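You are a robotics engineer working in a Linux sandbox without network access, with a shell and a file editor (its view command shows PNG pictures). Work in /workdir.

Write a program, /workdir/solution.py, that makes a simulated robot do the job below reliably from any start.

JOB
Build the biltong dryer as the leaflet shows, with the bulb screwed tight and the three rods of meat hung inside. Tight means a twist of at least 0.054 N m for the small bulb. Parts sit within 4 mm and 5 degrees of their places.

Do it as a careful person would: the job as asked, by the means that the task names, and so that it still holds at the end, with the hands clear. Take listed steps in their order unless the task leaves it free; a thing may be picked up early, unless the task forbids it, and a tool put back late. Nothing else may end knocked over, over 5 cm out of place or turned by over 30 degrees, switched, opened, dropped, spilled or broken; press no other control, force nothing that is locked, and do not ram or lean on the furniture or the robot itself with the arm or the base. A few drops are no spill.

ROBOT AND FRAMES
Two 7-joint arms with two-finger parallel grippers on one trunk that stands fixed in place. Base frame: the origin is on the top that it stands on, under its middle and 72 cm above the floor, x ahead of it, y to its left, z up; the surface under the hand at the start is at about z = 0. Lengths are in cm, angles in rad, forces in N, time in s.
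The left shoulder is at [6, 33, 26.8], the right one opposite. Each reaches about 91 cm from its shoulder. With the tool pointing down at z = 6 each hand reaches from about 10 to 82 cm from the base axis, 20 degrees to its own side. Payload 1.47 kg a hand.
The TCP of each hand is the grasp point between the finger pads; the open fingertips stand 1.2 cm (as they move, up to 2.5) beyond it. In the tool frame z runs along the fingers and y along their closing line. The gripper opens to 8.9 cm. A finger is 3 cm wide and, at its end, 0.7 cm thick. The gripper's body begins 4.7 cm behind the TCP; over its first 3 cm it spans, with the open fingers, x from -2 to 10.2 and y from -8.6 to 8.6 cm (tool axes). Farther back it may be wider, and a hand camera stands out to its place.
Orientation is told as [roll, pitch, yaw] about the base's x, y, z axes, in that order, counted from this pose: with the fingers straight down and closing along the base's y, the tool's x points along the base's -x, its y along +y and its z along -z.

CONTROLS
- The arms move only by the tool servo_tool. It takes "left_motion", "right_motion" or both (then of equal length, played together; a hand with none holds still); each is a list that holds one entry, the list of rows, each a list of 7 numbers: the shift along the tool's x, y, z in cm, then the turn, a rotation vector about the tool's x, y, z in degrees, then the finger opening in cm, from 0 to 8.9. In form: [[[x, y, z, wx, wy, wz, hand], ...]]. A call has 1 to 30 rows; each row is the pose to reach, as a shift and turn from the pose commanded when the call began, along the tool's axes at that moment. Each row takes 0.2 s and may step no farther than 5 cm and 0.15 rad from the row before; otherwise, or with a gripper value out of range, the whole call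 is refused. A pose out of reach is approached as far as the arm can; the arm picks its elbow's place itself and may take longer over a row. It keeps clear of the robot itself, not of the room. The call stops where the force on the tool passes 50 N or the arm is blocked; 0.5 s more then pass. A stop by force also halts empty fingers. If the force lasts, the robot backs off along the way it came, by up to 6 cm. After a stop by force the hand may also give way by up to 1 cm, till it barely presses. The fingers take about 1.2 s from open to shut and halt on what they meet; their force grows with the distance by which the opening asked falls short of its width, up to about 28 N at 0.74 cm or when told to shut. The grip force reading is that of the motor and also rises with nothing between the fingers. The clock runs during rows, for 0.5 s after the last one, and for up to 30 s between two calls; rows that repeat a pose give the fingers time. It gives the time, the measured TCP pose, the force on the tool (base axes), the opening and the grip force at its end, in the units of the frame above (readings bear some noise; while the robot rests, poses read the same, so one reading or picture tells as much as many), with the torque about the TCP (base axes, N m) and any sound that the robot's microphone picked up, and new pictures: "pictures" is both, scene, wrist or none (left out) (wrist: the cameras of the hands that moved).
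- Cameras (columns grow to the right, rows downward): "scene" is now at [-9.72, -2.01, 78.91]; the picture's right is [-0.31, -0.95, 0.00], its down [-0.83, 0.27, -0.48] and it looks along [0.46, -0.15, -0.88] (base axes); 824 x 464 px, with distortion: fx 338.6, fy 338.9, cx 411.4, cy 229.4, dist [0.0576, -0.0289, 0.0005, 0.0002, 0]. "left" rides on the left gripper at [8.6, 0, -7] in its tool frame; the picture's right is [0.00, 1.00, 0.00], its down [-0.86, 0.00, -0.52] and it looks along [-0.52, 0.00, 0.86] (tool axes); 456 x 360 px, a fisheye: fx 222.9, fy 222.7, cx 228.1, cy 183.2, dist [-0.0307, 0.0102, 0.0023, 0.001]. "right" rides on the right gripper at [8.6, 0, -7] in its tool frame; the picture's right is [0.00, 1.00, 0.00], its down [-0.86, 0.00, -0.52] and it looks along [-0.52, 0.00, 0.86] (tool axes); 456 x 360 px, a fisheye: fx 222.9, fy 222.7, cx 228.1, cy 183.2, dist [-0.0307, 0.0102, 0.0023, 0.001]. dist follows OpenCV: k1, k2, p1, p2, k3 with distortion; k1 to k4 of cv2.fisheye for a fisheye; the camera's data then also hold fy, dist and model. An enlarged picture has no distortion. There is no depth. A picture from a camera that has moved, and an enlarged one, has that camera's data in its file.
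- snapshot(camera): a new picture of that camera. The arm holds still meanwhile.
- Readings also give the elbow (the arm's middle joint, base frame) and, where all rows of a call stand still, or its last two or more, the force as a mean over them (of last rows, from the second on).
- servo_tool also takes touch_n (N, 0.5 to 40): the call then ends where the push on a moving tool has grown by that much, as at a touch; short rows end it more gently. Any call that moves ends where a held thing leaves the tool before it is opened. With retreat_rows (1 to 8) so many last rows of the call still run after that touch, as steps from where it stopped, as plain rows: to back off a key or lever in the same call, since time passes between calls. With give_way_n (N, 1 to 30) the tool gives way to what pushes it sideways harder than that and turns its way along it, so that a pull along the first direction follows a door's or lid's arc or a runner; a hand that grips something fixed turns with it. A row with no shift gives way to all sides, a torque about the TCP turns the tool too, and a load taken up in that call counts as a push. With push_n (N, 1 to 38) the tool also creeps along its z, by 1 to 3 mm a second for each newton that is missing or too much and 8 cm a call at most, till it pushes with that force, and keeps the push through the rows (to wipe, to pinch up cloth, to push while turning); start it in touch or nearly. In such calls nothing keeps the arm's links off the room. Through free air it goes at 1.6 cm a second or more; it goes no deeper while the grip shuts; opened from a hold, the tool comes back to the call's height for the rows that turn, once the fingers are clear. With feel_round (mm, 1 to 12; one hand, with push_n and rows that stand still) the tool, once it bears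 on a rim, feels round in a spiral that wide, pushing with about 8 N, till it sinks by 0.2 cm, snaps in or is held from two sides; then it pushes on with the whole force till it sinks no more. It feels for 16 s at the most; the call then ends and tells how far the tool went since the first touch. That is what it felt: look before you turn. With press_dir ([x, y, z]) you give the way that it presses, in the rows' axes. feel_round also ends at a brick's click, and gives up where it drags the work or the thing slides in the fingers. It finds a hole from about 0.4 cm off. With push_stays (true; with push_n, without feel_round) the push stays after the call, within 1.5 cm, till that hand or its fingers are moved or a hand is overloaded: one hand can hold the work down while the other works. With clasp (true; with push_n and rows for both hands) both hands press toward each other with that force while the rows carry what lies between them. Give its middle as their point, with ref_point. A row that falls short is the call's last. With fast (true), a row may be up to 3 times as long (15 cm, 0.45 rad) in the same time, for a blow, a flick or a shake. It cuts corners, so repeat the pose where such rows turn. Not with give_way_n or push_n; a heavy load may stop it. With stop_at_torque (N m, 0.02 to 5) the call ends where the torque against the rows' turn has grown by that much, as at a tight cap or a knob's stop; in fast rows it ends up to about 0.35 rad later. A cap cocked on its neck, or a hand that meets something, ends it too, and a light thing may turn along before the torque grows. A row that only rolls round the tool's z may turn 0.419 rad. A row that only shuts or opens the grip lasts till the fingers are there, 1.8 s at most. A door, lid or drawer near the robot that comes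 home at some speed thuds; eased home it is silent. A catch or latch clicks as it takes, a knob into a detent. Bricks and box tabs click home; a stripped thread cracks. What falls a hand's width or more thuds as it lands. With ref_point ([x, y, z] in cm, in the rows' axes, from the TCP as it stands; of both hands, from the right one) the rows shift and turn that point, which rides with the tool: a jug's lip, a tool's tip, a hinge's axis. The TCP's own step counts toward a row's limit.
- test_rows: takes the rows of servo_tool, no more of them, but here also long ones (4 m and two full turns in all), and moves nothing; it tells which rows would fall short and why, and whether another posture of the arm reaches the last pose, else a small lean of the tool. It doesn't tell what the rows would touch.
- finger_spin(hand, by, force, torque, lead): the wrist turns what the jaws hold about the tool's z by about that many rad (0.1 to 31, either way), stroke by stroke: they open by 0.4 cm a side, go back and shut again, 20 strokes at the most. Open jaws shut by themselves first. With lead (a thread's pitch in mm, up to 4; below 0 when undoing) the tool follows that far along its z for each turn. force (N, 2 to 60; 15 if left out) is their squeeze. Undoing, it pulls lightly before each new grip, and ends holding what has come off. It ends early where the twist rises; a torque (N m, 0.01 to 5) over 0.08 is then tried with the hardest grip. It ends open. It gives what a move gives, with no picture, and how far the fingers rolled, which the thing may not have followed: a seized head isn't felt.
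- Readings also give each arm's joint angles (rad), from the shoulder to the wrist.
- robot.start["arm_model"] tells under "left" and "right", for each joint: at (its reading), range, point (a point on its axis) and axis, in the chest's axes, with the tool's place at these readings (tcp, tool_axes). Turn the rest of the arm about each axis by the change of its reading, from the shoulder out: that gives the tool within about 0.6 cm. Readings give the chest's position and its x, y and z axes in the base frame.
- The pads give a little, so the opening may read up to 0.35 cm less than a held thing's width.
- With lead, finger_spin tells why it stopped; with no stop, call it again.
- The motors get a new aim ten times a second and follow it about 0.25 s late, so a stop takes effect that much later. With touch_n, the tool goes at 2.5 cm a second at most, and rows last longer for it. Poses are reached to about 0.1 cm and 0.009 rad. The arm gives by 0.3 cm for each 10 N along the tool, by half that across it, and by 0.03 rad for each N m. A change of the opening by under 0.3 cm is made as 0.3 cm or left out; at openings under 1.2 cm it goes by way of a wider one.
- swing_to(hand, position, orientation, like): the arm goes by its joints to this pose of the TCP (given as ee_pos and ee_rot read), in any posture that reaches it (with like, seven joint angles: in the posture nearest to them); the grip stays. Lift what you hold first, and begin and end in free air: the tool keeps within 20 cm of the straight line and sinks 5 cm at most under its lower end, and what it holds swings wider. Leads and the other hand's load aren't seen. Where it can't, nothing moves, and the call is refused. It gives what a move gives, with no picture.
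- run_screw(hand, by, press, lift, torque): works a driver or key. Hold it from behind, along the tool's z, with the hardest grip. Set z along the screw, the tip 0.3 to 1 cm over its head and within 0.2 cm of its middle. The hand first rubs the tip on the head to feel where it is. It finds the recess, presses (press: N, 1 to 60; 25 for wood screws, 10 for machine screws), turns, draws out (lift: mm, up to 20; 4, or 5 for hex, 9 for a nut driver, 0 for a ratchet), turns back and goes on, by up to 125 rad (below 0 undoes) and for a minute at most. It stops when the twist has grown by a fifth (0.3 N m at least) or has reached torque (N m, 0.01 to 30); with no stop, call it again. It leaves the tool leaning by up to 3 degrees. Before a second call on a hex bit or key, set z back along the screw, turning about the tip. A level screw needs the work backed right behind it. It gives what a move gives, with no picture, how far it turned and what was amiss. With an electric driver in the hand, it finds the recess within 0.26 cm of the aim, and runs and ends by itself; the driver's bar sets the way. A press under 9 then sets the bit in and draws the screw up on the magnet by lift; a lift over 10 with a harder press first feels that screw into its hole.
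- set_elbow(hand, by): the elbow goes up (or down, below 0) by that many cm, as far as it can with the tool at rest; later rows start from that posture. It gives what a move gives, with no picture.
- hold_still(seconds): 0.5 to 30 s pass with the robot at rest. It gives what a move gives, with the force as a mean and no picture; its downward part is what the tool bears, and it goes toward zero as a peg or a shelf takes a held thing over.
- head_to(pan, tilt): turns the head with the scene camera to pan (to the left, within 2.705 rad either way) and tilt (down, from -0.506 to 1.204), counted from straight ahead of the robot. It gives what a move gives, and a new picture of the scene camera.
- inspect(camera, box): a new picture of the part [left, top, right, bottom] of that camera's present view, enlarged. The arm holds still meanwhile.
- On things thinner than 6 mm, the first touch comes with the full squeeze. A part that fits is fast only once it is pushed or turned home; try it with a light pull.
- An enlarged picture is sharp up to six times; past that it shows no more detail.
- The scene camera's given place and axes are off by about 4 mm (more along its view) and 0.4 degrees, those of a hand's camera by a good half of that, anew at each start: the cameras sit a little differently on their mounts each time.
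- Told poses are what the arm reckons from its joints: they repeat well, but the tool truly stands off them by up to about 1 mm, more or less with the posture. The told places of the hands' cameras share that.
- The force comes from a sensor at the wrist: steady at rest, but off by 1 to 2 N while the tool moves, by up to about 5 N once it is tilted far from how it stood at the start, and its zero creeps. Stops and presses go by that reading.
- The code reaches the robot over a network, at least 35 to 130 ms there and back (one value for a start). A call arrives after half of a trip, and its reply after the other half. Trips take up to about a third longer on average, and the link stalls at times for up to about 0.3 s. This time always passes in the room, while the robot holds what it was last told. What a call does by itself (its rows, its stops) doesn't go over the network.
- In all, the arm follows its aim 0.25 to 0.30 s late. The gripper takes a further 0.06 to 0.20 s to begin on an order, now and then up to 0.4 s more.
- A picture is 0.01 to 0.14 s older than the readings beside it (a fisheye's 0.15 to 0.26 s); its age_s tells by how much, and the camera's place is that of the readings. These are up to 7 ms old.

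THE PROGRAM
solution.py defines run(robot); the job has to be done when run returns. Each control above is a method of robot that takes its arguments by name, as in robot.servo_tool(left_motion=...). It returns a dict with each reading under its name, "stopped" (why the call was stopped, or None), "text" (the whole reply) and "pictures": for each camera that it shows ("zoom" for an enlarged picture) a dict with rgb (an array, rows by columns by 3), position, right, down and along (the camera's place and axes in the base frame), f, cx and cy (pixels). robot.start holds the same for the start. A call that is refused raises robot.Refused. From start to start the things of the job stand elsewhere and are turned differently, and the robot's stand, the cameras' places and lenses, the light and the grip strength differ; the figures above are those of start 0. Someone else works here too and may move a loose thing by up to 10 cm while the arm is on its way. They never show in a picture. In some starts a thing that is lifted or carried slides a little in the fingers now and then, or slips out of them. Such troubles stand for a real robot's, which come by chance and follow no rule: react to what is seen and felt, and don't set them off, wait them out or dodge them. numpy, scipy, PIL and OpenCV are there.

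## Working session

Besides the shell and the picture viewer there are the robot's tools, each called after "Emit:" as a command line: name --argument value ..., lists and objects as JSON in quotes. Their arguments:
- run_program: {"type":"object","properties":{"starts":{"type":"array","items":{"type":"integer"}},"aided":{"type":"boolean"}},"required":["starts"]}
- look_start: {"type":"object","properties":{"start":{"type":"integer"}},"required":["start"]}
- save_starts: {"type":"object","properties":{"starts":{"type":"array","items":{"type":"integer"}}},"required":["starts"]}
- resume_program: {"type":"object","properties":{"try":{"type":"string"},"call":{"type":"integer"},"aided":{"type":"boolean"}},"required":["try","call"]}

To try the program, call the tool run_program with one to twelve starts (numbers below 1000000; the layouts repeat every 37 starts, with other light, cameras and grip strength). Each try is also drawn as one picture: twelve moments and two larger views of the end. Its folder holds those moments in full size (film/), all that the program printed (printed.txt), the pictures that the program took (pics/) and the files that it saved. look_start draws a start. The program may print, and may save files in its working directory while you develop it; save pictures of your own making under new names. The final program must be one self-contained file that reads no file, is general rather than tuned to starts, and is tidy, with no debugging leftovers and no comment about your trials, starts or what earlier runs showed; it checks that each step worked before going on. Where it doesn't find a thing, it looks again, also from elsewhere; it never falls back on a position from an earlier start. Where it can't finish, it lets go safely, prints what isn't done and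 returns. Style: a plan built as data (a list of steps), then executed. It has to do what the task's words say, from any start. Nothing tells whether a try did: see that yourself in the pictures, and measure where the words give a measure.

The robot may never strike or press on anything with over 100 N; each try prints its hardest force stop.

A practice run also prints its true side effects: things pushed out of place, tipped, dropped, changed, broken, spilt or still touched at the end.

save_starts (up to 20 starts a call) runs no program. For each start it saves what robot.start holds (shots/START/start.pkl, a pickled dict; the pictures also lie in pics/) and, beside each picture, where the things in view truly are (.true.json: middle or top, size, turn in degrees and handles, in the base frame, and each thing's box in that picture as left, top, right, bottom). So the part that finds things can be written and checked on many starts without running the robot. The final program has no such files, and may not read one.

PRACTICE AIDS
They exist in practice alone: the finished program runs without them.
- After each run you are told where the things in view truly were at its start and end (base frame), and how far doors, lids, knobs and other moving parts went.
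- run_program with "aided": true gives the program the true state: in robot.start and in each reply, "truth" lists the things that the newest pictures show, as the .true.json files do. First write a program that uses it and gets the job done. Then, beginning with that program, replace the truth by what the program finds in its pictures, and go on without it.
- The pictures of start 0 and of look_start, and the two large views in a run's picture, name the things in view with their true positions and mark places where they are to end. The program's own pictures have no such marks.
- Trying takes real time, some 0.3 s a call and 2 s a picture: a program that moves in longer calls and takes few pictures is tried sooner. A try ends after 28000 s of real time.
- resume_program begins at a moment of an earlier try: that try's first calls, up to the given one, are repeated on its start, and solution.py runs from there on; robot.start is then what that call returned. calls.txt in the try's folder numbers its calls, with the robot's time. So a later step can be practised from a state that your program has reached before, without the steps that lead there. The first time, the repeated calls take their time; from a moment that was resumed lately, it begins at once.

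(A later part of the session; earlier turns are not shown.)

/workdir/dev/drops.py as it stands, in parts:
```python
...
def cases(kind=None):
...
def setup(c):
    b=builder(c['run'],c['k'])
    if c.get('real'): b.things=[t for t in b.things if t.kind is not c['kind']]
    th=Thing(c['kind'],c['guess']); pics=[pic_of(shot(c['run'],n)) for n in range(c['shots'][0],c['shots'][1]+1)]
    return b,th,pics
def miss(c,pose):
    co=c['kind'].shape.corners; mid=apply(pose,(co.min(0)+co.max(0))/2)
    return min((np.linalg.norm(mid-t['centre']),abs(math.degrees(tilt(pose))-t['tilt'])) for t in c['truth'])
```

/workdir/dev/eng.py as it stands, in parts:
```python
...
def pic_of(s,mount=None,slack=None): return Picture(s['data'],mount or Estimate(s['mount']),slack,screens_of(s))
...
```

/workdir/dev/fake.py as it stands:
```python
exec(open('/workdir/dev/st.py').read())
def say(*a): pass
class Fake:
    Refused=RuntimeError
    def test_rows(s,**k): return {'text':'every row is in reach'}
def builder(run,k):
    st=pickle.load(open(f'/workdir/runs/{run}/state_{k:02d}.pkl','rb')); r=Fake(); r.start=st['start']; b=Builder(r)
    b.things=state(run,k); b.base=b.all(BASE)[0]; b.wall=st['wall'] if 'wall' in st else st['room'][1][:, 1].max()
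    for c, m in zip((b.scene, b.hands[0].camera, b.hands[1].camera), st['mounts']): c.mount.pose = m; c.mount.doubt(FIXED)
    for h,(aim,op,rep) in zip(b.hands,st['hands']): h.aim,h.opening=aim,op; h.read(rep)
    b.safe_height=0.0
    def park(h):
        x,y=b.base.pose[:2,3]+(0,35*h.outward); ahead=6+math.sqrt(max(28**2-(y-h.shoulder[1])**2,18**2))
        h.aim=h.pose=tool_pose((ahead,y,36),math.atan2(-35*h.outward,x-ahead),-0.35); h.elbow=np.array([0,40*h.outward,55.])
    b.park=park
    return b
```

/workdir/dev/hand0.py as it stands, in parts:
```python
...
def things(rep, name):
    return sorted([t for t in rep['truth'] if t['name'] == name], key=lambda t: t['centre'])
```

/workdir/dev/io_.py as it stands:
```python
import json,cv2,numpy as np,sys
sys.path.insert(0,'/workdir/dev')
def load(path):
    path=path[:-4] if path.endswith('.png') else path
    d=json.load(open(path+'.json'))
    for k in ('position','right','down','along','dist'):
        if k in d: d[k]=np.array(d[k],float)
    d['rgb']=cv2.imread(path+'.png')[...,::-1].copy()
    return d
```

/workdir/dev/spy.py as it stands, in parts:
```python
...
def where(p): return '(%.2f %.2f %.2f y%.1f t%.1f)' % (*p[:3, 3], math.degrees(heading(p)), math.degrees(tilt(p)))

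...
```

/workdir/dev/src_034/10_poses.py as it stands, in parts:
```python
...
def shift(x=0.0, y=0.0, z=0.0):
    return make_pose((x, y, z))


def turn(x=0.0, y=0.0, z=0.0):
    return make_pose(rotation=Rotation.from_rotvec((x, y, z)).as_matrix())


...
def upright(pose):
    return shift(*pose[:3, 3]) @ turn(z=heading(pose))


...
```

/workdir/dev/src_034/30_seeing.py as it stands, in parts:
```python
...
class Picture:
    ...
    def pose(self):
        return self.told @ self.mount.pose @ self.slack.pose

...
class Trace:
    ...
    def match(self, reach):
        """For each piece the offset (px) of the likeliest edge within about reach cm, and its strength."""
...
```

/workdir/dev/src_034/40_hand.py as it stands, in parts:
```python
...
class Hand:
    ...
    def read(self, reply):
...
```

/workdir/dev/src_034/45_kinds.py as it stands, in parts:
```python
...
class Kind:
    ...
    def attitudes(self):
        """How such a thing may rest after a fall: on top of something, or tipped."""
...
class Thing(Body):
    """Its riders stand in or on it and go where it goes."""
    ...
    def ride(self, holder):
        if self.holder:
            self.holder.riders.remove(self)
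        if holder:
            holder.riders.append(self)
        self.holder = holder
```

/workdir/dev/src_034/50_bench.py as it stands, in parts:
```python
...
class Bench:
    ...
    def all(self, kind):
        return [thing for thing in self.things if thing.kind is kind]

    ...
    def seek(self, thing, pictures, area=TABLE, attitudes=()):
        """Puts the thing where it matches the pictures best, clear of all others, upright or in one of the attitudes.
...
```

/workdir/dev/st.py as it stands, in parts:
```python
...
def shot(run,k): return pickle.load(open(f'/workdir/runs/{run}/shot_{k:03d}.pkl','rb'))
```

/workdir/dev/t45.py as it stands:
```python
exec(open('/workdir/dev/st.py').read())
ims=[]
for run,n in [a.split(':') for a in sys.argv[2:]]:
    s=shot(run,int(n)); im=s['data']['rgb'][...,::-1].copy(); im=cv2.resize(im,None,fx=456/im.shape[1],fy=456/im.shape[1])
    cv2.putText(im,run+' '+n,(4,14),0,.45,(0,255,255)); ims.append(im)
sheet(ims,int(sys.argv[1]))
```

View /workdir/pics/a.png

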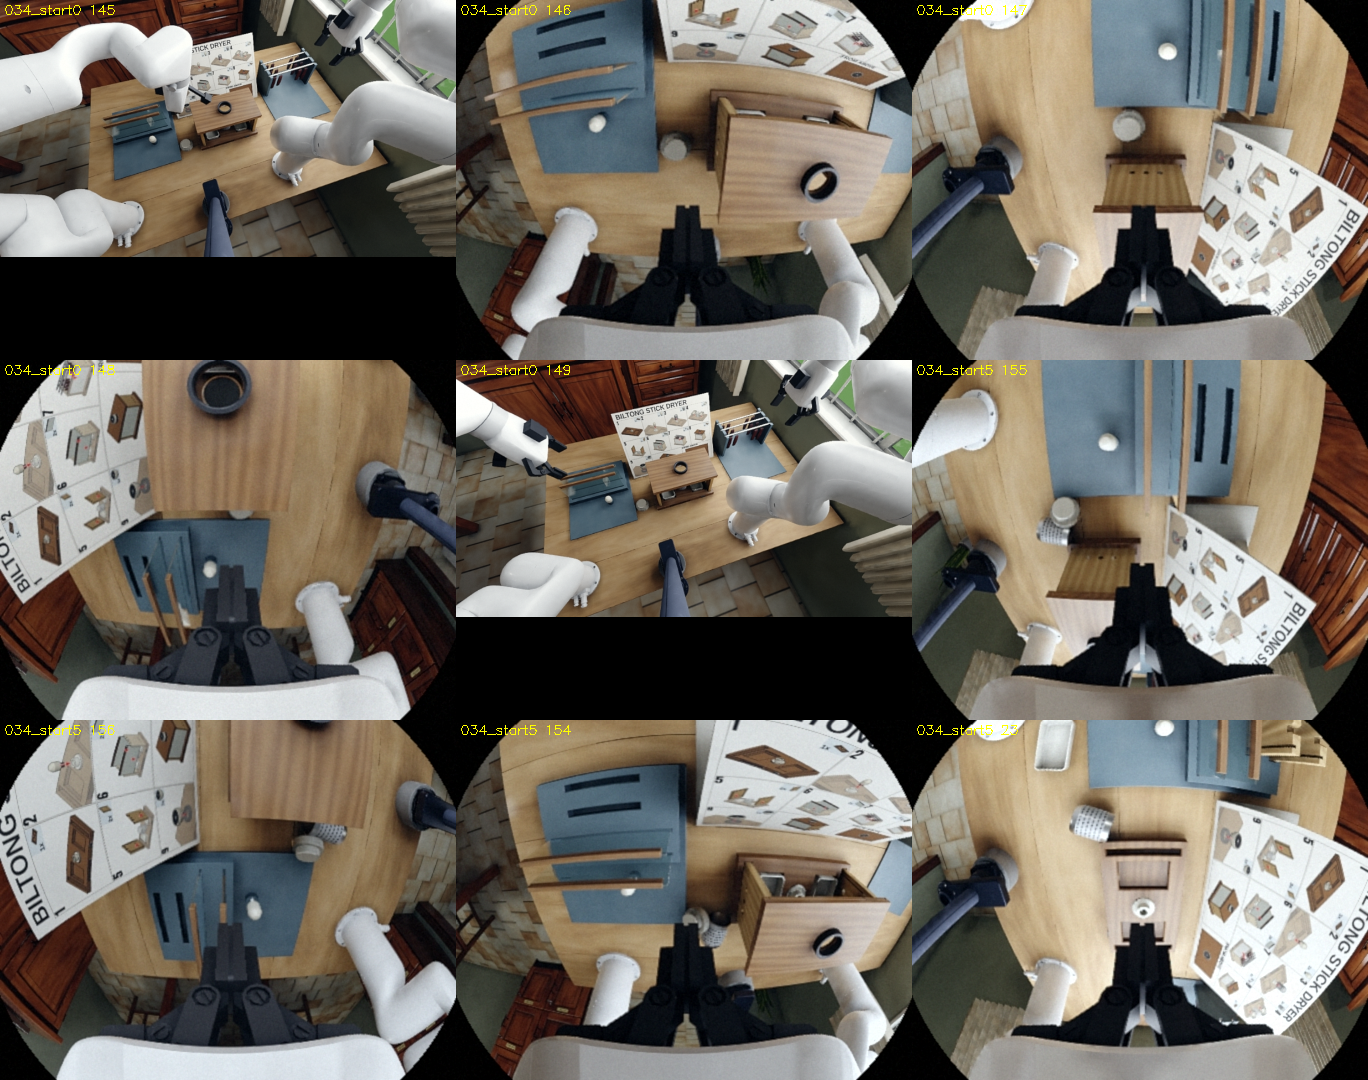

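```bash
cd /workdir && grep -v "cand " runs/034_start8/log.txt | sed -n 1,75p | cut -c1-220; grep -n "stop" runs/034_start8/calls.txt | head; grep "cand guard" runs/034_start8/log.txt | sed -n 3,30p
```

```text
   elbow right [ -4.6  -31.4   54.59] -0.354 None
   elbow left [16.11 28.09 54.4 ] -0.614 None
   elbow right [ 18.49 -34.22  53.8 ] -0.476 None
   elbow right [ -4.62 -31.39  54.59] -0.353 None
calib (31.14 -13.53 -0.01 y-0.1 t0.0) [('0.77', 0.07), ('0.73', 0.06), ('0.78', 0.01), ('0.82', 0.02), ('0.88', 0.04), ('0.90', 0.02), ('0.97', 0.0)]
calib (31.14 -13.53 -0.01 y-0.1 t0.0) [('0.77', 0.07), ('0.73', 0.06), ('0.78', 0.01), ('0.82', 0.02), ('0.88', 0.04), ('0.90', 0.02), ('0.97', 0.0)]
calib (31.14 -13.53 -0.01 y-0.1 t0.0) [('0.77', 0.07), ('0.73', 0.06), ('0.78', 0.01), ('0.82', 0.02), ('0.87', 0.04), ('0.90', 0.02), ('0.97', 0.0)]
== step 1 set the guard over the bulb calls 46
  take left (33.13 14.20 6.72 y45.3 t13.5) put (31.14 -13.53 8.57 y14.9 t14.9)
   elbow left [ 1.81 38.41 55.79] -0.075 None
   examine guard 0.86 0.79 0.86 (33.19 13.90 0.55 y-0.0 t2.8) -> (33.17 14.00 0.68 y0.0 t0.3) 16
   examine guard 0.89 (33.17 14.00 0.68 y0.0 t0.3) -> (33.17 14.03 0.63 y0.0 t0.1) 18
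   near 0.94
   gripped 125.2 [33.16, 14.04, 6.83] F [0.0, -0.7, -0.2] T [0.12, -0.02, 0.02] w 5.12   
   examine guard 0.73 (33.17 14.03 0.63 y0.0 t0.1) -> (33.15 14.03 0.54 y0.0 t0.2) 19
   travel stop 132.9 [29.97, 7.07, 13.89] F [-0.5, -0.6, -0.6] T [0.11, -0.11, 0.03] w 0.0   
   travel not possible left (31.14 -13.53 15.57 y14.9 t14.9)
SLIP guard (29.94 7.06 7.71 y-13.7 t0.3) 132.9
set the guard over the bulb: the guard slipped from the fingers
FOUND guard (27.07 3.97 2.38 y-10.6 t86.3) [([28.4, 6.7, 2.6], 90)] shot 25 call 81
   no reach: ['row 28, 29, 30 (row 28: the arm would meet the other arm; short by 0.7 cm and 0.052 rad; no clear posture reaches the last pose from here; it does w
   no reach: ['row 29, 30 (row 29: the arm would meet the other arm; short by 3.4 cm and 0.279 rad; no clear posture reaches the last pose from here; it does with 
   no reach: ['row 29, 30 (row 29: the arm would meet the other arm; short by 3.9 cm and 0.192 rad; no clear posture reaches the last pose from here; it does with 
   no reach: ['row 28, 29, 30 (row 28: the arm would meet the other arm; short by 1.1 cm and 0.192 rad; no clear posture reaches the last pose from here; it does w
   no reach: ['row 28, 29, 30 (row 28: the arm would meet the other arm; short by 1.1 cm and 0.175 rad; no clear posture reaches the last pose from here; it does w
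   no reach: ['row 28, 29, 30 (row 28: the arm would meet the other arm; short by 0.7 cm and 0.052 rad; no clear posture reaches the last pose from here; it does w
   no reach: ['row 29, 30 (row 29: the arm would meet the other arm; short by 3.4 cm and 0.279 rad; no clear posture reaches the last pose from here; it does with 
   no reach: ['row 29, 30 (row 29: the arm would meet the other arm; short by 3.8 cm and 0.192 rad; no clear posture reaches the last pose from here; it does with 
   no reach: ['row 28, 29, 30 (row 28: the arm would meet the other arm; short by 1.1 cm and 0.192 rad; no clear posture reaches the last pose from here; it does w
   no reach: ['row 28, 29, 30 (row 28: the arm would meet the other arm; short by 1.1 cm and 0.175 rad; no clear posture reaches the last pose from here; it does w
   option refused left True (29.29 8.61 3.67 y64.4 t26.1)
   no reach: ["row 29, 30 (row 29: the arm would meet the robot's body; short by 3.2 cm and 0.262 rad; no clear posture reaches the last pose from here; it does wi
   no reach: ['row 29, 30 (row 29: the arm would meet the other arm; short by 3.7 cm and 0.175 rad; no clear posture reaches the last pose from here; it does with 
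   no reach: ['row 28, 29, 30 (row 28: the arm would meet the other arm; short by 0.4 cm and 0.035 rad; no clear posture reaches the last pose from here; it does w
   no reach: ["row 28, 29, 30 (row 28: the arm would meet the robot's body; short by 0.9 cm and 0.192 rad; no clear posture reaches the last pose from here; it doe
   no reach: ['row 28, 29, 30 (row 28: the arm would meet the other arm; short by 1.2 cm and 0.192 rad; no clear posture reaches the last pose from here; it does w
   no reach: ['row 28, 29, 30 (row 28: the arm would meet the other arm; short by 0.4 cm and 0.035 rad; no clear posture reaches the last pose from here; it does w
   no reach: ["row 29, 30 (row 29: the arm would meet the robot's body; short by 3.2 cm and 0.262 rad; no clear posture reaches the last pose from here; it does wi
   no reach: ['row 29, 30 (row 29: the arm would meet the other arm; short by 3.7 cm and 0.175 rad; no clear posture reaches the last pose from here; it does with 
   no reach: ["row 28, 29, 30 (row 28: the arm would meet the robot's body; short by 0.9 cm and 0.192 rad; no clear posture reaches the last pose from here; it doe
   no reach: ['row 28, 29, 30 (row 28: the arm would meet the other arm; short by 1.2 cm and 0.192 rad; no clear posture reaches the last pose from here; it does w
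   option refused left True (29.07 8.72 3.63 y59.9 t29.7)
  take left (29.30 9.10 3.50 y57.9 t42.6) put (30.75 -14.21 8.04 y59.9 t45.8)
   elbow left [ 4.7  39.98 55.7 ] -0.681 None
   examine guard 0.73 (27.07 3.97 2.38 y-10.6 t86.3) -> (26.95 3.83 2.56 y-11.1 t89.8) 26
   examine guard 0.70 (26.95 3.83 2.56 y-11.1 t89.8) -> (26.96 3.82 2.56 y-11.2 t89.9) 28
   near 0.77
   gripped 210.1 [29.32, 8.92, 3.39] F [-1.5, -1.4, 3.4] T [0.09, -0.19, 0.14] w 5.03   
   examine guard 0.67 (26.96 3.82 2.56 y-11.2 t89.9) -> (27.15 3.88 2.35 y-8.8 t86.9) 29
   base 0.82 (31.20 -13.51 0.02 y-0.0 t0.0)
   sight (31.19 -13.50 0.02 y-0.0 t0.0) held 0.61 [ 0.073 -0.017 -0.128  0.001 -0.019  0.   ] ['0.53', '0.83', '0.00'] 30
   stop 224.0 [30.86, -14.1, 10.04] F [1.2, -1.1, -0.7] T [0.22, 0.05, 0.18] w 5.03 the force on the tool changed by as much  
   base 0.84 (31.19 -13.53 0.01 y-0.1 t0.1)
   sight (31.19 -13.53 0.00 y-0.1 t0.1) held 0.59 [-0.001  0.009 -0.018 -0.003  0.     0.003] ['0.64', '0.61', '0.00'] 33
   stop 228.6 [30.85, -14.11, 10.04] F [0.7, -0.8, -0.8] T [0.25, 0.01, 0.15] w 5.03 the force on the tool changed by as much  
   stop 229.9 [30.85, -14.1, 10.04] F [0.8, -1.5, -1.0] T [0.3, 0.0, 0.19] w 5.03 the force on the tool changed by as much  
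   lowered to 2.04 (0, 0)
   base 0.84 (31.21 -13.48 -0.02 y-0.1 t0.1)
   sight (31.21 -13.48 -0.02 y-0.1 t0.1) held 0.56 [ 0.022 -0.008  0.012 -0.    -0.01   0.001] ['0.61', '0.68', '0.00'] 36
   stop 237.0 [30.85, -14.05, 10.05] F [0.8, -1.1, -0.6] T [0.3, 0.02, 0.18] w 5.03 the force on the tool changed by as much  
   stop 238.2 [30.85, -14.06, 10.05] F [1.0, -1.0, -0.6] T [0.27, 0.01, 0.17] w 5.03 the force on the tool changed by as much  
   lowered to 2.05 (0, 0)
   base 0.84 (31.21 -13.51 -0.03 y-0.1 t0.1)
   sight (31.21 -13.51 -0.03 y-0.1 t0.1) held 0.63 [-0.762  0.    -0.694 -0.001  0.004  0.001] ['0.61', '0.92', '0.00'] 39
   stop 245.6 [30.88, -14.04, 10.07] F [1.1, -1.3, -0.8] T [0.29, 0.04, 0.2] w 5.03 the force on the tool changed by as much  
   stop 246.8 [30.87, -14.05, 10.07] F [1.1, -1.2, -0.7] T [0.28, 0.04, 0.2] w 5.03 the force on the tool changed by as much  
   lowered to 3.10 (0, 0.15)
   base 0.79 (31.17 -13.51 0.01 y-0.1 t0.1)
   sight (31.17 -13.52 0.02 y-0.1 t0.1) held 0.63 [-0.04   0.014 -0.014 -0.003  0.006  0.002] ['0.61', '1.00', '0.00'] 42
   stop 254.1 [30.88, -14.05, 10.03] F [0.9, -1.8, -0.6] T [0.26, 0.02, 0.19] w 5.03 the force on the tool changed by as much  
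   stop 255.3 [30.88, -14.06, 10.03] F [0.8, -1.3, -0.5] T [0.27, 0.01, 0.17] w 5.03 the force on the tool changed by as much  
   lowered to 3.05 (0, -0.15)
   base 0.81 (31.20 -13.51 -0.01 y-0.1 t0.1)
   sight (31.20 -13.51 -0.01 y-0.1 t0.1) held 0.65 [ 0.014  0.004  0.106 -0.001  0.01   0.001] ['0.62', '0.92', '0.00'] 45
   stop 262.8 [30.88, -14.1, 10.02] F [1.0, -1.1, -1.1] T [0.22, 0.0, 0.15] w 5.03 the force on the tool changed by as much  
   cand guard 0.13 0.37 (27.74 6.55 0.05 y0.0 t3.6)
   cand guard 0.22 0.59 (27.07 3.97 2.38 y64.4 t86.3)
   cand guard 0.21 0.46 (26.91 3.32 2.18 y68.5 t75.2)
   cand guard 0.19 0.59 (27.08 3.98 2.35 y64.4 t86.0)
   cand guard 0.18 0.37 (29.63 19.64 3.22 y-164.6 t98.4)
   cand guard 0.17 0.48 (26.59 3.39 2.09 y61.3 t78.9)
   cand guard 0.17 0.36 (27.08 6.91 0.38 y-11.2 t4.7)
   cand guard 0.17 0.45 (27.18 4.25 1.64 y61.0 t58.8)
   cand guard 0.17 0.37 (29.47 16.99 2.92 y167.4 t78.2)
   cand guard 0.15 0.39 (25.23 22.65 1.70 y-87.1 t70.3)
   cand guard 0.15 0.36 (30.03 8.21 1.44 y-156.5 t24.6)
   cand guard 0.15 0.39 (29.59 7.26 0.81 y-162.6 t17.1)
   cand guard 0.14 0.36 (29.79 9.39 1.92 y-124.9 t44.8)
   cand guard 0.14 0.44 (29.40 8.90 2.15 y-139.0 t39.4)
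   cand guard 0.13 0.34 (21.76 15.44 2.76 y36.8 t61.8)
   cand guard 0.13 0.40 (29.83 9.37 1.49 y-121.3 t47.8)
   cand guard 0.12 0.37 (25.31 18.93 1.74 y-92.5 t31.0)
   cand guard 0.11 0.31 (40.88 -8.43 1.61 y-17.1 t21.0)
   cand guard 0.11 0.37 (26.39 18.49 1.47 y-155.9 t36.2)
   cand guard 0.15 0.36 (28.25 -11.63 2.54 y-146.5 t6.4)
   cand guard 0.10 0.39 (28.00 5.30 0.56 y-0.0 t0.9)
   cand guard 0.10 0.38 (29.66 7.42 0.25 y0.0 t4.1)
   cand guard 0.25 0.61 (28.33 3.45 2.97 y63.8 t91.6)
   cand guard 0.22 0.60 (28.34 3.45 2.96 y64.1 t91.5)
   cand guard 0.22 0.42 (28.32 3.05 2.03 y69.6 t67.9)
   cand guard 0.20 0.50 (28.29 2.66 2.20 y66.9 t80.8)
   cand guard 0.17 0.30 (31.00 -13.55 1.55 y156.0 t23.1)
   cand guard 0.17 0.39 (30.97 6.74 1.20 y171.9 t20.1)
```

```bash
cd /workdir && python3 dev/t45.py 3 034_start8:26 034_start8:27 034_start8:28 034_start8:23 034_start8:31 034_start8:30 034_start11:26 034_start11:27 034_start11:28; cat dev/st.py
```

```text
exec(open('/workdir/dev/eng.py').read())
KINDS={k.name: k for k in (BASE, BULB, GUARD, DISH, BOARD, PANE, ROD, LID, FAN, LEAFLET, RACK, STAND)}
def state(run,k):
    st=pickle.load(open(f'/workdir/runs/{run}/state_{k:02d}.pkl','rb')); things=[]
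    for n,pose,place,_ in st['things']:
        t=Thing(KINDS[n],pose); t.riders=[]; t.built=place is not None and place is not False; things.append(t)
    for t,(_,_,_,h) in zip(things,st['things']):
        if h is not None: t.ride(things[h])
    return things
def shot(run,k): return pickle.load(open(f'/workdir/runs/{run}/shot_{k:03d}.pkl','rb'))
```

View /workdir/pics/a.png

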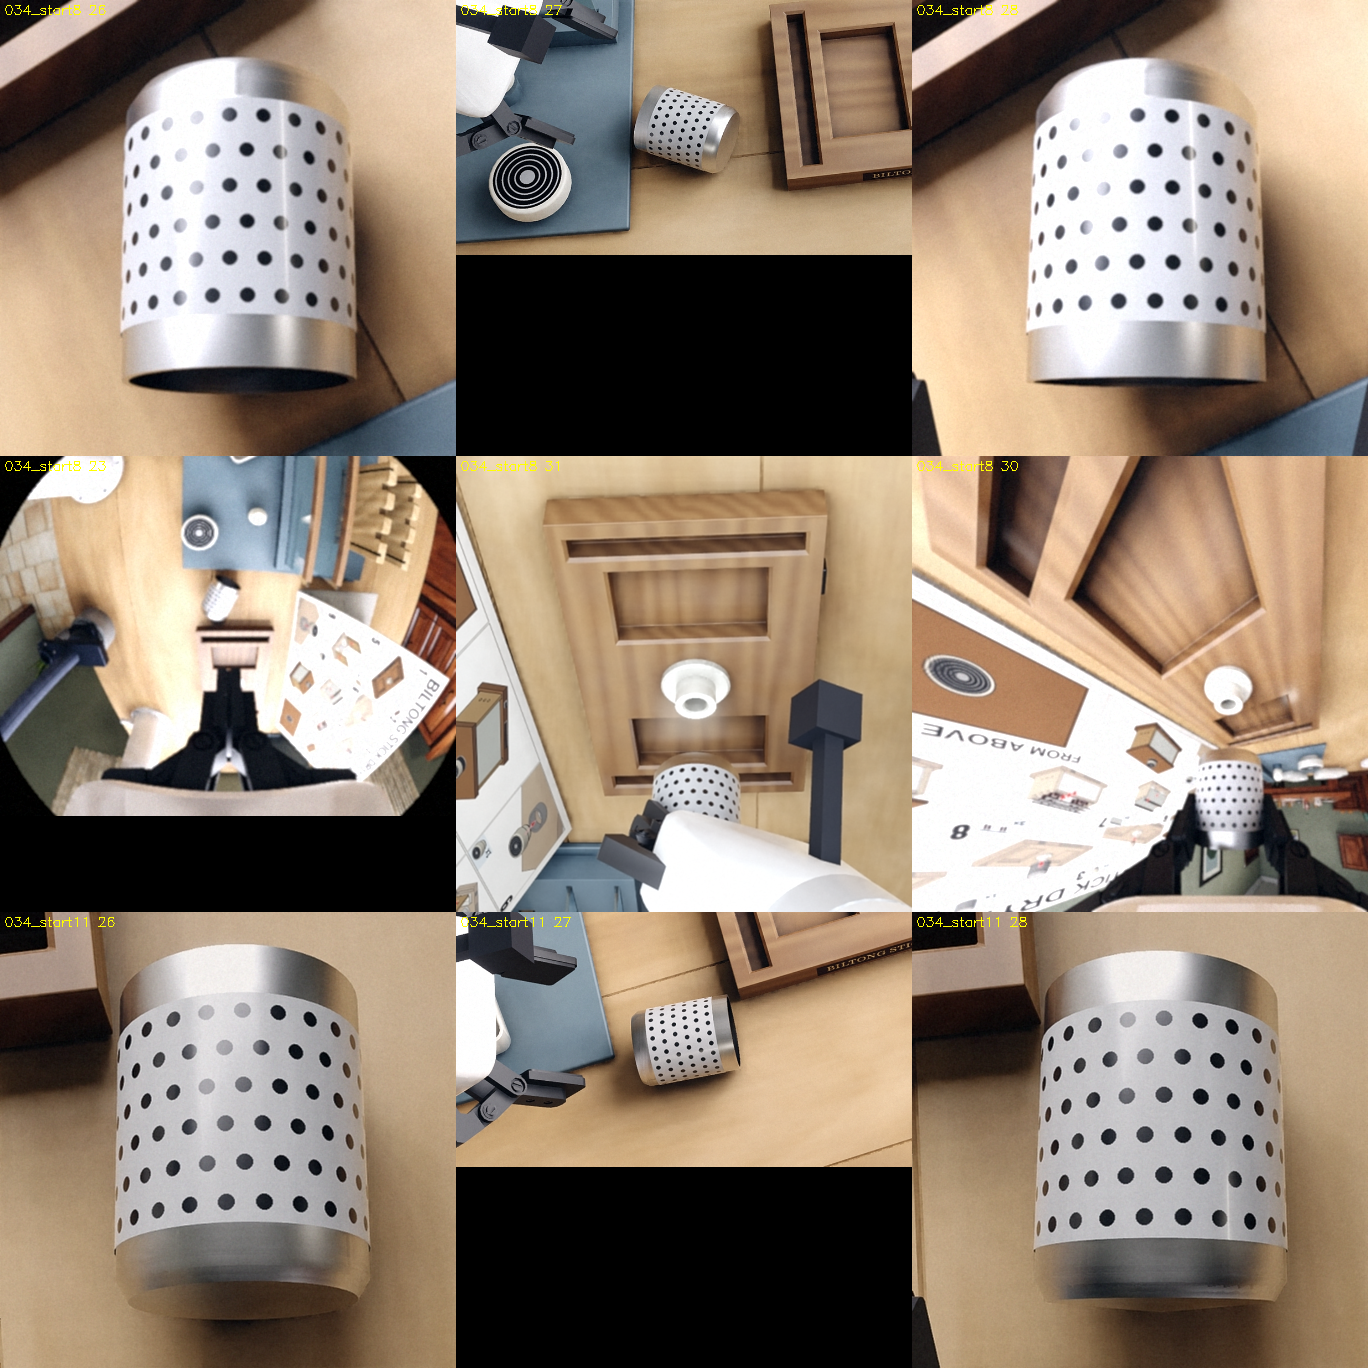

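```bash
cd /workdir && cat dev/eng.py; cat dev/t43.py | head -50; ls runs/033_start8 | head -3; grep -n "FOUND guard" runs/03[23]*/log.txt | cut -c1-200
```

```text
import sys,glob,json
sys.path.insert(0,'/workdir/dev')
from io_ import load
for f in sorted(glob.glob('/workdir/src/*.py')): exec(compile(open(f).read(),f,'exec'))
np.set_printoptions(precision=3,suppress=True,linewidth=160)
def overlay(bodies,pic,sc=2,scenery=()):
    im=cv2.resize(pic.rgb.astype(np.uint8)[...,::-1],None,fx=sc,fy=sc,interpolation=cv2.INTER_CUBIC)
    for t in traces(bodies,[pic],scenery):
        o,s,_=t.match(0.)
        for p,sp,oo,ss,n in zip(t.pixels,t.span,o,s,t.noise):
            col=(0,255,0) if abs(oo)<1.6*n and ss>.35 else (0,0,255)
            a,b=[tuple(int(v) for v in (((p+k*sp)+.5)*sc-.5)*16) for k in(-.25,.25)]
            cv2.line(im,a,b,col,1,cv2.LINE_AA,4)
    return im
def outline(im,pic,placed,sc,col=(0,255,255)):
    for pose,s in placed:
        P=apply(pose,s.facets.reshape(-1,3))
        if (apply(inverse(pic.pose),P)[:,2]<.5).any(): continue
        px=((pic.project(P)+.5)*sc-.5)
        cv2.polylines(im,[cv2.convexHull(np.clip(px,-5000,5000).astype(np.int32))],True,col,1,cv2.LINE_AA)
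    return im
def sheet(ims,cols,out='/workdir/pics/a.png'):
    h=max(i.shape[0] for i in ims);w=max(i.shape[1] for i in ims);rows=(len(ims)+cols-1)//cols
    M=np.zeros((rows*h,cols*w,3),np.uint8)
    for k,i in enumerate(ims): M[k//cols*h:k//cols*h+i.shape[0],k%cols*w:k%cols*w+i.shape[1]]=i
    cv2.imwrite(out,M)
import pickle
def shots(run):
    out=[]
    for f in sorted(glob.glob(f'/workdir/runs/{run}/shot_*.pkl')): out.append(pickle.load(open(f,'rb')))
    return out
def screens_of(s): return [(a,Solid(b)) for a,b in s['screens']] if 'screens' in s else [(p,so) for p,w in s['hands'].values() for so in gripper_solids(round(float(np.clip(w,0,OPEN)),1))]
def pic_of(s,mount=None,slack=None): return Picture(s['data'],mount or Estimate(s['mount']),slack,screens_of(s))
def rectify(p,frame,z,hx,hy,res=20,grid=2):
    xs=np.arange(hx,-hx,-1/res);ys=np.arange(hy,-hy,-1/res)
    G=np.stack(np.broadcast_arrays(xs[:,None],ys[None,:],z),-1)
    px=p.project(apply(frame,G)).astype(np.float32)
    im=cv2.remap(p.rgb.astype(np.uint8)[...,::-1].copy(),px,None,cv2.INTER_CUBIC)
    for x in np.arange(-int(hx/grid)*grid,hx,grid):
        r=int((hx-x)*res);cv2.line(im,(0,r),(8,r),(0,255,255),1);cv2.putText(im,'%g'%x,(9,r+4),0,.35,(0,255,255))
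        for y in np.arange(-int(hy/grid)*grid,hy,grid): cv2.circle(im,(int((hy-y)*res),r),1,(0,255,255),-1)
    for y in np.arange(-int(hy/grid)*grid,hy,grid):
        c=int((hy-y)*res);cv2.putText(im,'%g'%y,(c-8,10),0,.35,(0,255,255))
    return im
def truth(start):
    T={}
    for c in('scene','left','right'):
        for t in json.load(open(f'/workdir/shots/{start%37}/pics/000_{c}.true.json'))['things']: T[t['name'],tuple(t['centre'])]=t
    return list(T.values())
def true_poses(start,name):
    return [shift(t['centre'][0],t['centre'][1],t['centre'][2]-t['size'][2]/2)@turn(z=math.radians(t['yaw']+(180 if 'board' in name else 90))) for t in sorted(truth(start),key=lambda t:t['centre']) if name in t['name']]
def where(p): return '(%.2f %.2f %.2f y%.1f t%.1f)' % (*p[:3, 3], math.degrees(heading(p)), math.degrees(tilt(p)))
exec(open('/workdir/dev/drops.py').read())
import time,builtins
quiet=lambda *a,**k:None
for name in sys.argv[1:]:
  for c in cases(name):
    b,th,pics=setup(c); kind=c['kind']; t0=time.time(); x,y=c['guess'][:2,3]
    th.pose=upright(shift(z=-th.pose[2,3])@th.pose)
    print=quiet; ok=b.seek(th,pics,((x-18,x+18),(y-18,y+18)),kind.attitudes()); print=builtins.print
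    step=[s for s in PLAN if s.kind is kind][-1]; n=[]
    if kind is FAN: step=Step('x', FAN, shift(z=16.95), 1.35, 1.35)
    if ok:
        for h in b.hands: b.park(h)
        n=[len(b.options(step,th,h)) for h in b.hands]
    print(c['run'],c['k'],name,[t['tilt'] for t in c['truth']],len(kind.attitudes()),'%.0fs'%(time.time()-t0),ok,'miss %.1f %.0f'%miss(c,th.pose),'options',n,flush=True)
calls.txt
film
film.png
runs/033_start0/log.txt:71:FOUND guard (20.13 10.46 0.13 y0.0 t8.6) [([19.6, 10.6, 3.6], 9)] shot 25 call 82
runs/033_start1/log.txt:49:NOT FOUND guard (47.70 8.34 0.00 y-18.2 t0.0) [([57.5, 2.0, 2.9], 90)] shot 25 call 79
runs/033_start1/log.txt:56:NOT FOUND guard (47.70 8.34 0.00 y-18.2 t0.0) [([57.5, 2.0, 2.9], 90)] shot 48 call 148
runs/033_start10/log.txt:61:FOUND guard (32.76 3.81 -0.20 y-0.0 t0.7) [([32.6, 3.9, 3.3], 0)] shot 24 call 75
runs/033_start10/log.txt:91:FOUND guard (32.68 -2.78 2.19 y-10.9 t1.0) [([32.5, -2.7, 5.7], 0)] shot 34 call 108
runs/033_start11/log.txt:71:FOUND guard (28.95 -0.56 3.08 y-14.8 t96.4) [([28.8, 3.6, 2.6], 90)] shot 25 call 83
runs/033_start18/log.txt:102:FOUND guard (27.63 18.11 0.37 y-45.0 t5.2) [([26.4, 18.4, 3.6], 90)] shot 25 call 113
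runs/033_start18/log.txt:127:FOUND guard (27.82 17.80 0.04 y-45.0 t1.0) [([26.5, 18.4, 3.6], 90)] shot 34 call 139
runs/033_start18/log.txt:152:FOUND guard (25.92 19.17 0.92 y-38.2 t16.0) [([26.5, 18.4, 3.5], 90)] shot 43 call 166
runs/033_start18/log.txt:184:FOUND guard (24.19 18.24 2.09 y-45.2 t39.0) [([26.5, 18.4, 3.5], 90)] shot 52 call 196
runs/033_start18/log.txt:209:FOUND guard (27.07 19.27 0.90 y-44.2 t8.0) [([26.3, 18.6, 3.6], 90)] shot 61 call 224
runs/033_start2/log.txt:57:FOUND guard (45.52 17.65 2.50 y-25.7 t2.7) [([45.7, 18.4, 5.6], 91)] shot 25 call 76
runs/033_start3/log.txt:65:FOUND guard (24.29 0.79 2.40 y-1.8 t87.1) [([27.6, 4.0, 2.6], 90)] shot 25 call 79
runs/033_start5/log.txt:40:FOUND guard (26.67 20.99 0.47 y-0.0 t0.5) [([26.8, 21.0, 4.0], 0)] shot 24 call 72
runs/033_start5/log.txt:67:FOUND guard (29.05 16.92 0.48 y-15.0 t0.4) [([29.1, 16.9, 4.0], 0)] shot 34 call 106
runs/033_start7/log.txt:63:FOUND guard (23.56 12.07 0.55 y0.0 t0.7) [([23.5, 12.1, 4.0], 0)] shot 25 call 81
runs/033_start8/log.txt:64:FOUND guard (26.92 3.02 2.68 y-7.5 t90.9) [([28.2, 5.9, 2.6], 90)] shot 25 call 81
```

```bash
cd /workdir && cat dev/drops.py; time python3 dev/t43.py guard 2>&1 | tail -30
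```

```text
exec(open('/workdir/dev/fake.py').read())
def cases(kind=None):
    out=[]
    for f in sorted(glob.glob('/workdir/runs/032_start*/drops.pkl')):
        run=f.split('/')[-2]
        for k,d in enumerate(pickle.load(open(f,'rb'))):
            if kind and kind not in d['kind']: continue
            T=[t for t in d['truth'] if t['name'].endswith(d['kind']) or t['name'].endswith(' '+d['kind'])]
            T=[t for t in T if t['centre'][2]>-5]
            if d['kind'] in ('pane','end board','dish'): T=[t for t in T if np.linalg.norm(np.subtract(t['centre'][:2],d['guess'][:2,3]))<19]
            if T: out.append(dict(run=run,k=k,kind=KINDS[d['kind']],guess=d['guess'],shots=d['shots'],truth=T))
    if not kind or kind=='lid': out.append(dict(run='031_start4',k=11,kind=LID,guess=shift(32.8,-24.8),shots=(150,155),truth=[dict(centre=[31.7,-34.7,10.5],tilt=40)],real=True))
    if not kind or kind=='fan': out.append(dict(run='031_start16',k=12,kind=FAN,guess=shift(19.6,-1.9),shots=(216,221),truth=[dict(centre=[8.9,-6.8,1.5],tilt=180)],real=True))
    return out
def setup(c):
    b=builder(c['run'],c['k'])
    if c.get('real'): b.things=[t for t in b.things if t.kind is not c['kind']]
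    th=Thing(c['kind'],c['guess']); pics=[pic_of(shot(c['run'],n)) for n in range(c['shots'][0],c['shots'][1]+1)]
    return b,th,pics
def miss(c,pose):
    co=c['kind'].shape.corners; mid=apply(pose,(co.min(0)+co.max(0))/2)
    return min((np.linalg.norm(mid-t['centre']),abs(math.degrees(tilt(pose))-t['tilt'])) for t in c['truth'])
032_start0 3 guard [90] 12 21s False miss 22.9 90 options []
032_start1 3 guard [90] 12 18s False miss 36.3 90 options []
032_start10 0 guard [90] 12 22s True miss 0.2 1 options [0, 0]
032_start3 3 guard [90] 12 22s True miss 0.3 1 options [4, 2]
032_start7 0 guard [90] 12 22s True miss 0.2 2 options [5, 5]
real	1m46.790s
user	2m23.143s
sys	0m2.069s
```

```bash
cd /workdir && cat > dev/drops2.py <<'E'
exec(open('/workdir/dev/drops.py').read())
import re,ast
def cases2(kind=None):
    out=[]
    for f in sorted(glob.glob('/workdir/runs/03[34]_start*/log.txt')):
        run=f.split('/')[-2]; k=None; slip=None
        for line in open(f):
            if line.startswith('== step'): k=int(line.split()[2])
            m=re.match(r'SLIP (.*) \((\S+) (\S+) (\S+) y(\S+) ',line)
            if m: slip=(m[1],shift(float(m[2]),float(m[3]),float(m[4]))@turn(z=math.radians(float(m[5]))))
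            m=re.match(r'(NOT )?FOUND .*?\) (\[.*\]) shot (\d+)',line)
            if m and slip:
                T=[dict(centre=c,tilt=t) for c,t in ast.literal_eval(m[2])]
                if not kind or kind in slip[0]: out.append(dict(run=run,k=k,kind=KINDS[slip[0]],guess=slip[1],shots=(int(m[3])-5,int(m[3])),truth=T,log=True))
                slip=None
    fix={('034_start0',12):[dict(centre=[28.1,5.7,1.5],tilt=180)],('034_start2',12):[dict(centre=[6.7,4.25,1.5],tilt=180)]}
    for c in out: c['truth']=fix.get((c['run'],c['k']),c['truth'])
    return out
def setup2(c):
    if not c.get('log'): return setup(c)
    b=builder(c['run'],c['k']); own=next(t for t in b.all(c['kind']) if not t.built); own.ride(None); b.things.remove(own)
    return b,Thing(c['kind'],c['guess']),[pic_of(shot(c['run'],n)) for n in range(c['shots'][0],c['shots'][1]+1)]
E
cat > dev/t46.py <<'E'
exec(open('/workdir/dev/drops2.py').read())
import time,builtins
quiet=lambda *a,**k:None
part=int(sys.argv[1])
for name in sys.argv[2:]:
  for c in (cases(name)+cases2(name))[part::2]:
    b,th,pics=setup2(c); kind=c['kind']; t0=time.time(); x,y=c['guess'][:2,3]
    th.pose=upright(shift(z=-th.pose[2,3])@th.pose); th.handled=True
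    print=quiet; ok=b.seek(th,pics,((x-18,x+18),(y-18,y+18)),b.landings(th) if hasattr(b,'landings') else kind.attitudes()); print=builtins.print
    print(c['run'],c['k'],name,[(t['centre'],t['tilt']) for t in c['truth']],'%.0fs'%(time.time()-t0),ok,'miss %.1f %.0f'%miss(c,th.pose),where(th.pose),flush=True)
E
cat > dev/t46.sh <<'E'
export OMP_NUM_THREADS=1 OPENBLAS_NUM_THREADS=1
python3 dev/t46.py 0 "$@" > /tmp/a0.txt 2>&1 & python3 dev/t46.py 1 "$@" > /tmp/a1.txt 2>&1; wait; cat /tmp/a0.txt /tmp/a1.txt | sort
E
time bash dev/t46.sh guard
```

```text
032_start0 3 guard [([30.6, 12.7, 3.2], 90)] 17s False miss 22.9 90 (29.85 -10.18 0.00 y-0.2 t0.0)
032_start1 3 guard [([4.2, 8.5, 2.6], 90)] 15s False miss 36.3 90 (38.65 -3.04 0.00 y-32.9 t0.0)
032_start10 0 guard [([36.2, 6.0, 2.5], 90)] 14s True miss 0.2 1 (33.87 3.54 2.33 y-15.6 t88.7)
032_start3 3 guard [([39.9, 4.5, 2.6], 90)] 18s True miss 0.3 1 (39.65 1.37 2.33 y42.7 t88.7)
032_start7 0 guard [([27.2, 3.6, 2.6], 90)] 19s True miss 0.2 2 (27.10 0.13 2.42 y-16.3 t88.1)
033_start0 1 guard [([19.6, 10.6, 3.6], 9)] 23s True miss 0.2 0 (20.13 10.46 0.13 y-0.0 t8.6)
033_start1 1 guard [([57.5, 2.0, 2.9], 90)] 13s False miss 11.7 90 (47.70 8.34 0.00 y-18.2 t0.0)
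033_start10 1 guard [([32.5, -2.7, 5.7], 0)] 21s True miss 0.3 1 (32.68 -2.78 2.19 y-10.9 t1.0)
033_start11 1 guard [([28.8, 3.6, 2.6], 90)] 20s True miss 0.9 6 (28.95 -0.56 3.08 y-14.8 t96.3)
033_start18 1 guard [([26.4, 18.4, 3.6], 90)] 20s True miss 1.1 85 (27.64 18.13 0.37 y-45.0 t5.4)
033_start2 1 guard [([45.7, 18.4, 5.6], 91)] 15s True miss 0.9 88 (45.52 17.67 2.51 y-25.7 t2.9)
033_start3 1 guard [([27.6, 4.0, 2.6], 90)] 24s True miss 1.3 3 (24.28 0.80 2.39 y-1.9 t87.1)
033_start5 1 guard [([29.1, 16.9, 4.0], 0)] 20s True miss 0.2 0 (29.05 16.92 0.48 y-15.0 t0.4)
033_start7 1 guard [([23.5, 12.1, 4.0], 0)] 20s True miss 0.2 1 (23.56 12.06 0.55 y-0.0 t0.7)
033_start8 1 guard [([28.2, 5.9, 2.6], 90)] 23s True miss 0.2 1 (26.92 3.02 2.68 y-7.5 t90.9)
034_start0 1 guard [([13.5, 11.6, 2.6], 90)] 22s True miss 1.2 6 (18.00 11.08 2.23 y-6.3 t84.2)
034_start11 1 guard [([21.0, 4.2, 2.6], 90)] 22s True miss 0.3 1 (20.57 0.81 2.29 y-7.8 t88.9)
034_start2 1 guard [([42.6, 17.8, 5.6], 90)] 21s True miss 0.6 87 (43.11 18.32 2.65 y-28.2 t3.2)
034_start3 1 guard [([15.8, 2.5, 3.3], 0)] 26s True miss 0.3 0 (15.72 2.62 -0.29 y15.0 t0.1)
034_start5 1 guard [([22.6, 8.5, 2.5], 90)] 17s False miss 10.0 90 (30.42 2.24 0.00 y-22.2 t0.0)
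034_start7 1 guard [([23.5, 12.2, 4.0], 0)] 23s True miss 0.1 1 (23.56 12.16 0.59 y-0.0 t0.5)
034_start8 1 guard [([28.4, 6.7, 2.6], 90)] 23s True miss 0.3 4 (27.07 3.98 2.38 y-10.6 t86.3)
real	3m46.362s
user	7m8.397s
sys	0m6.406s
```

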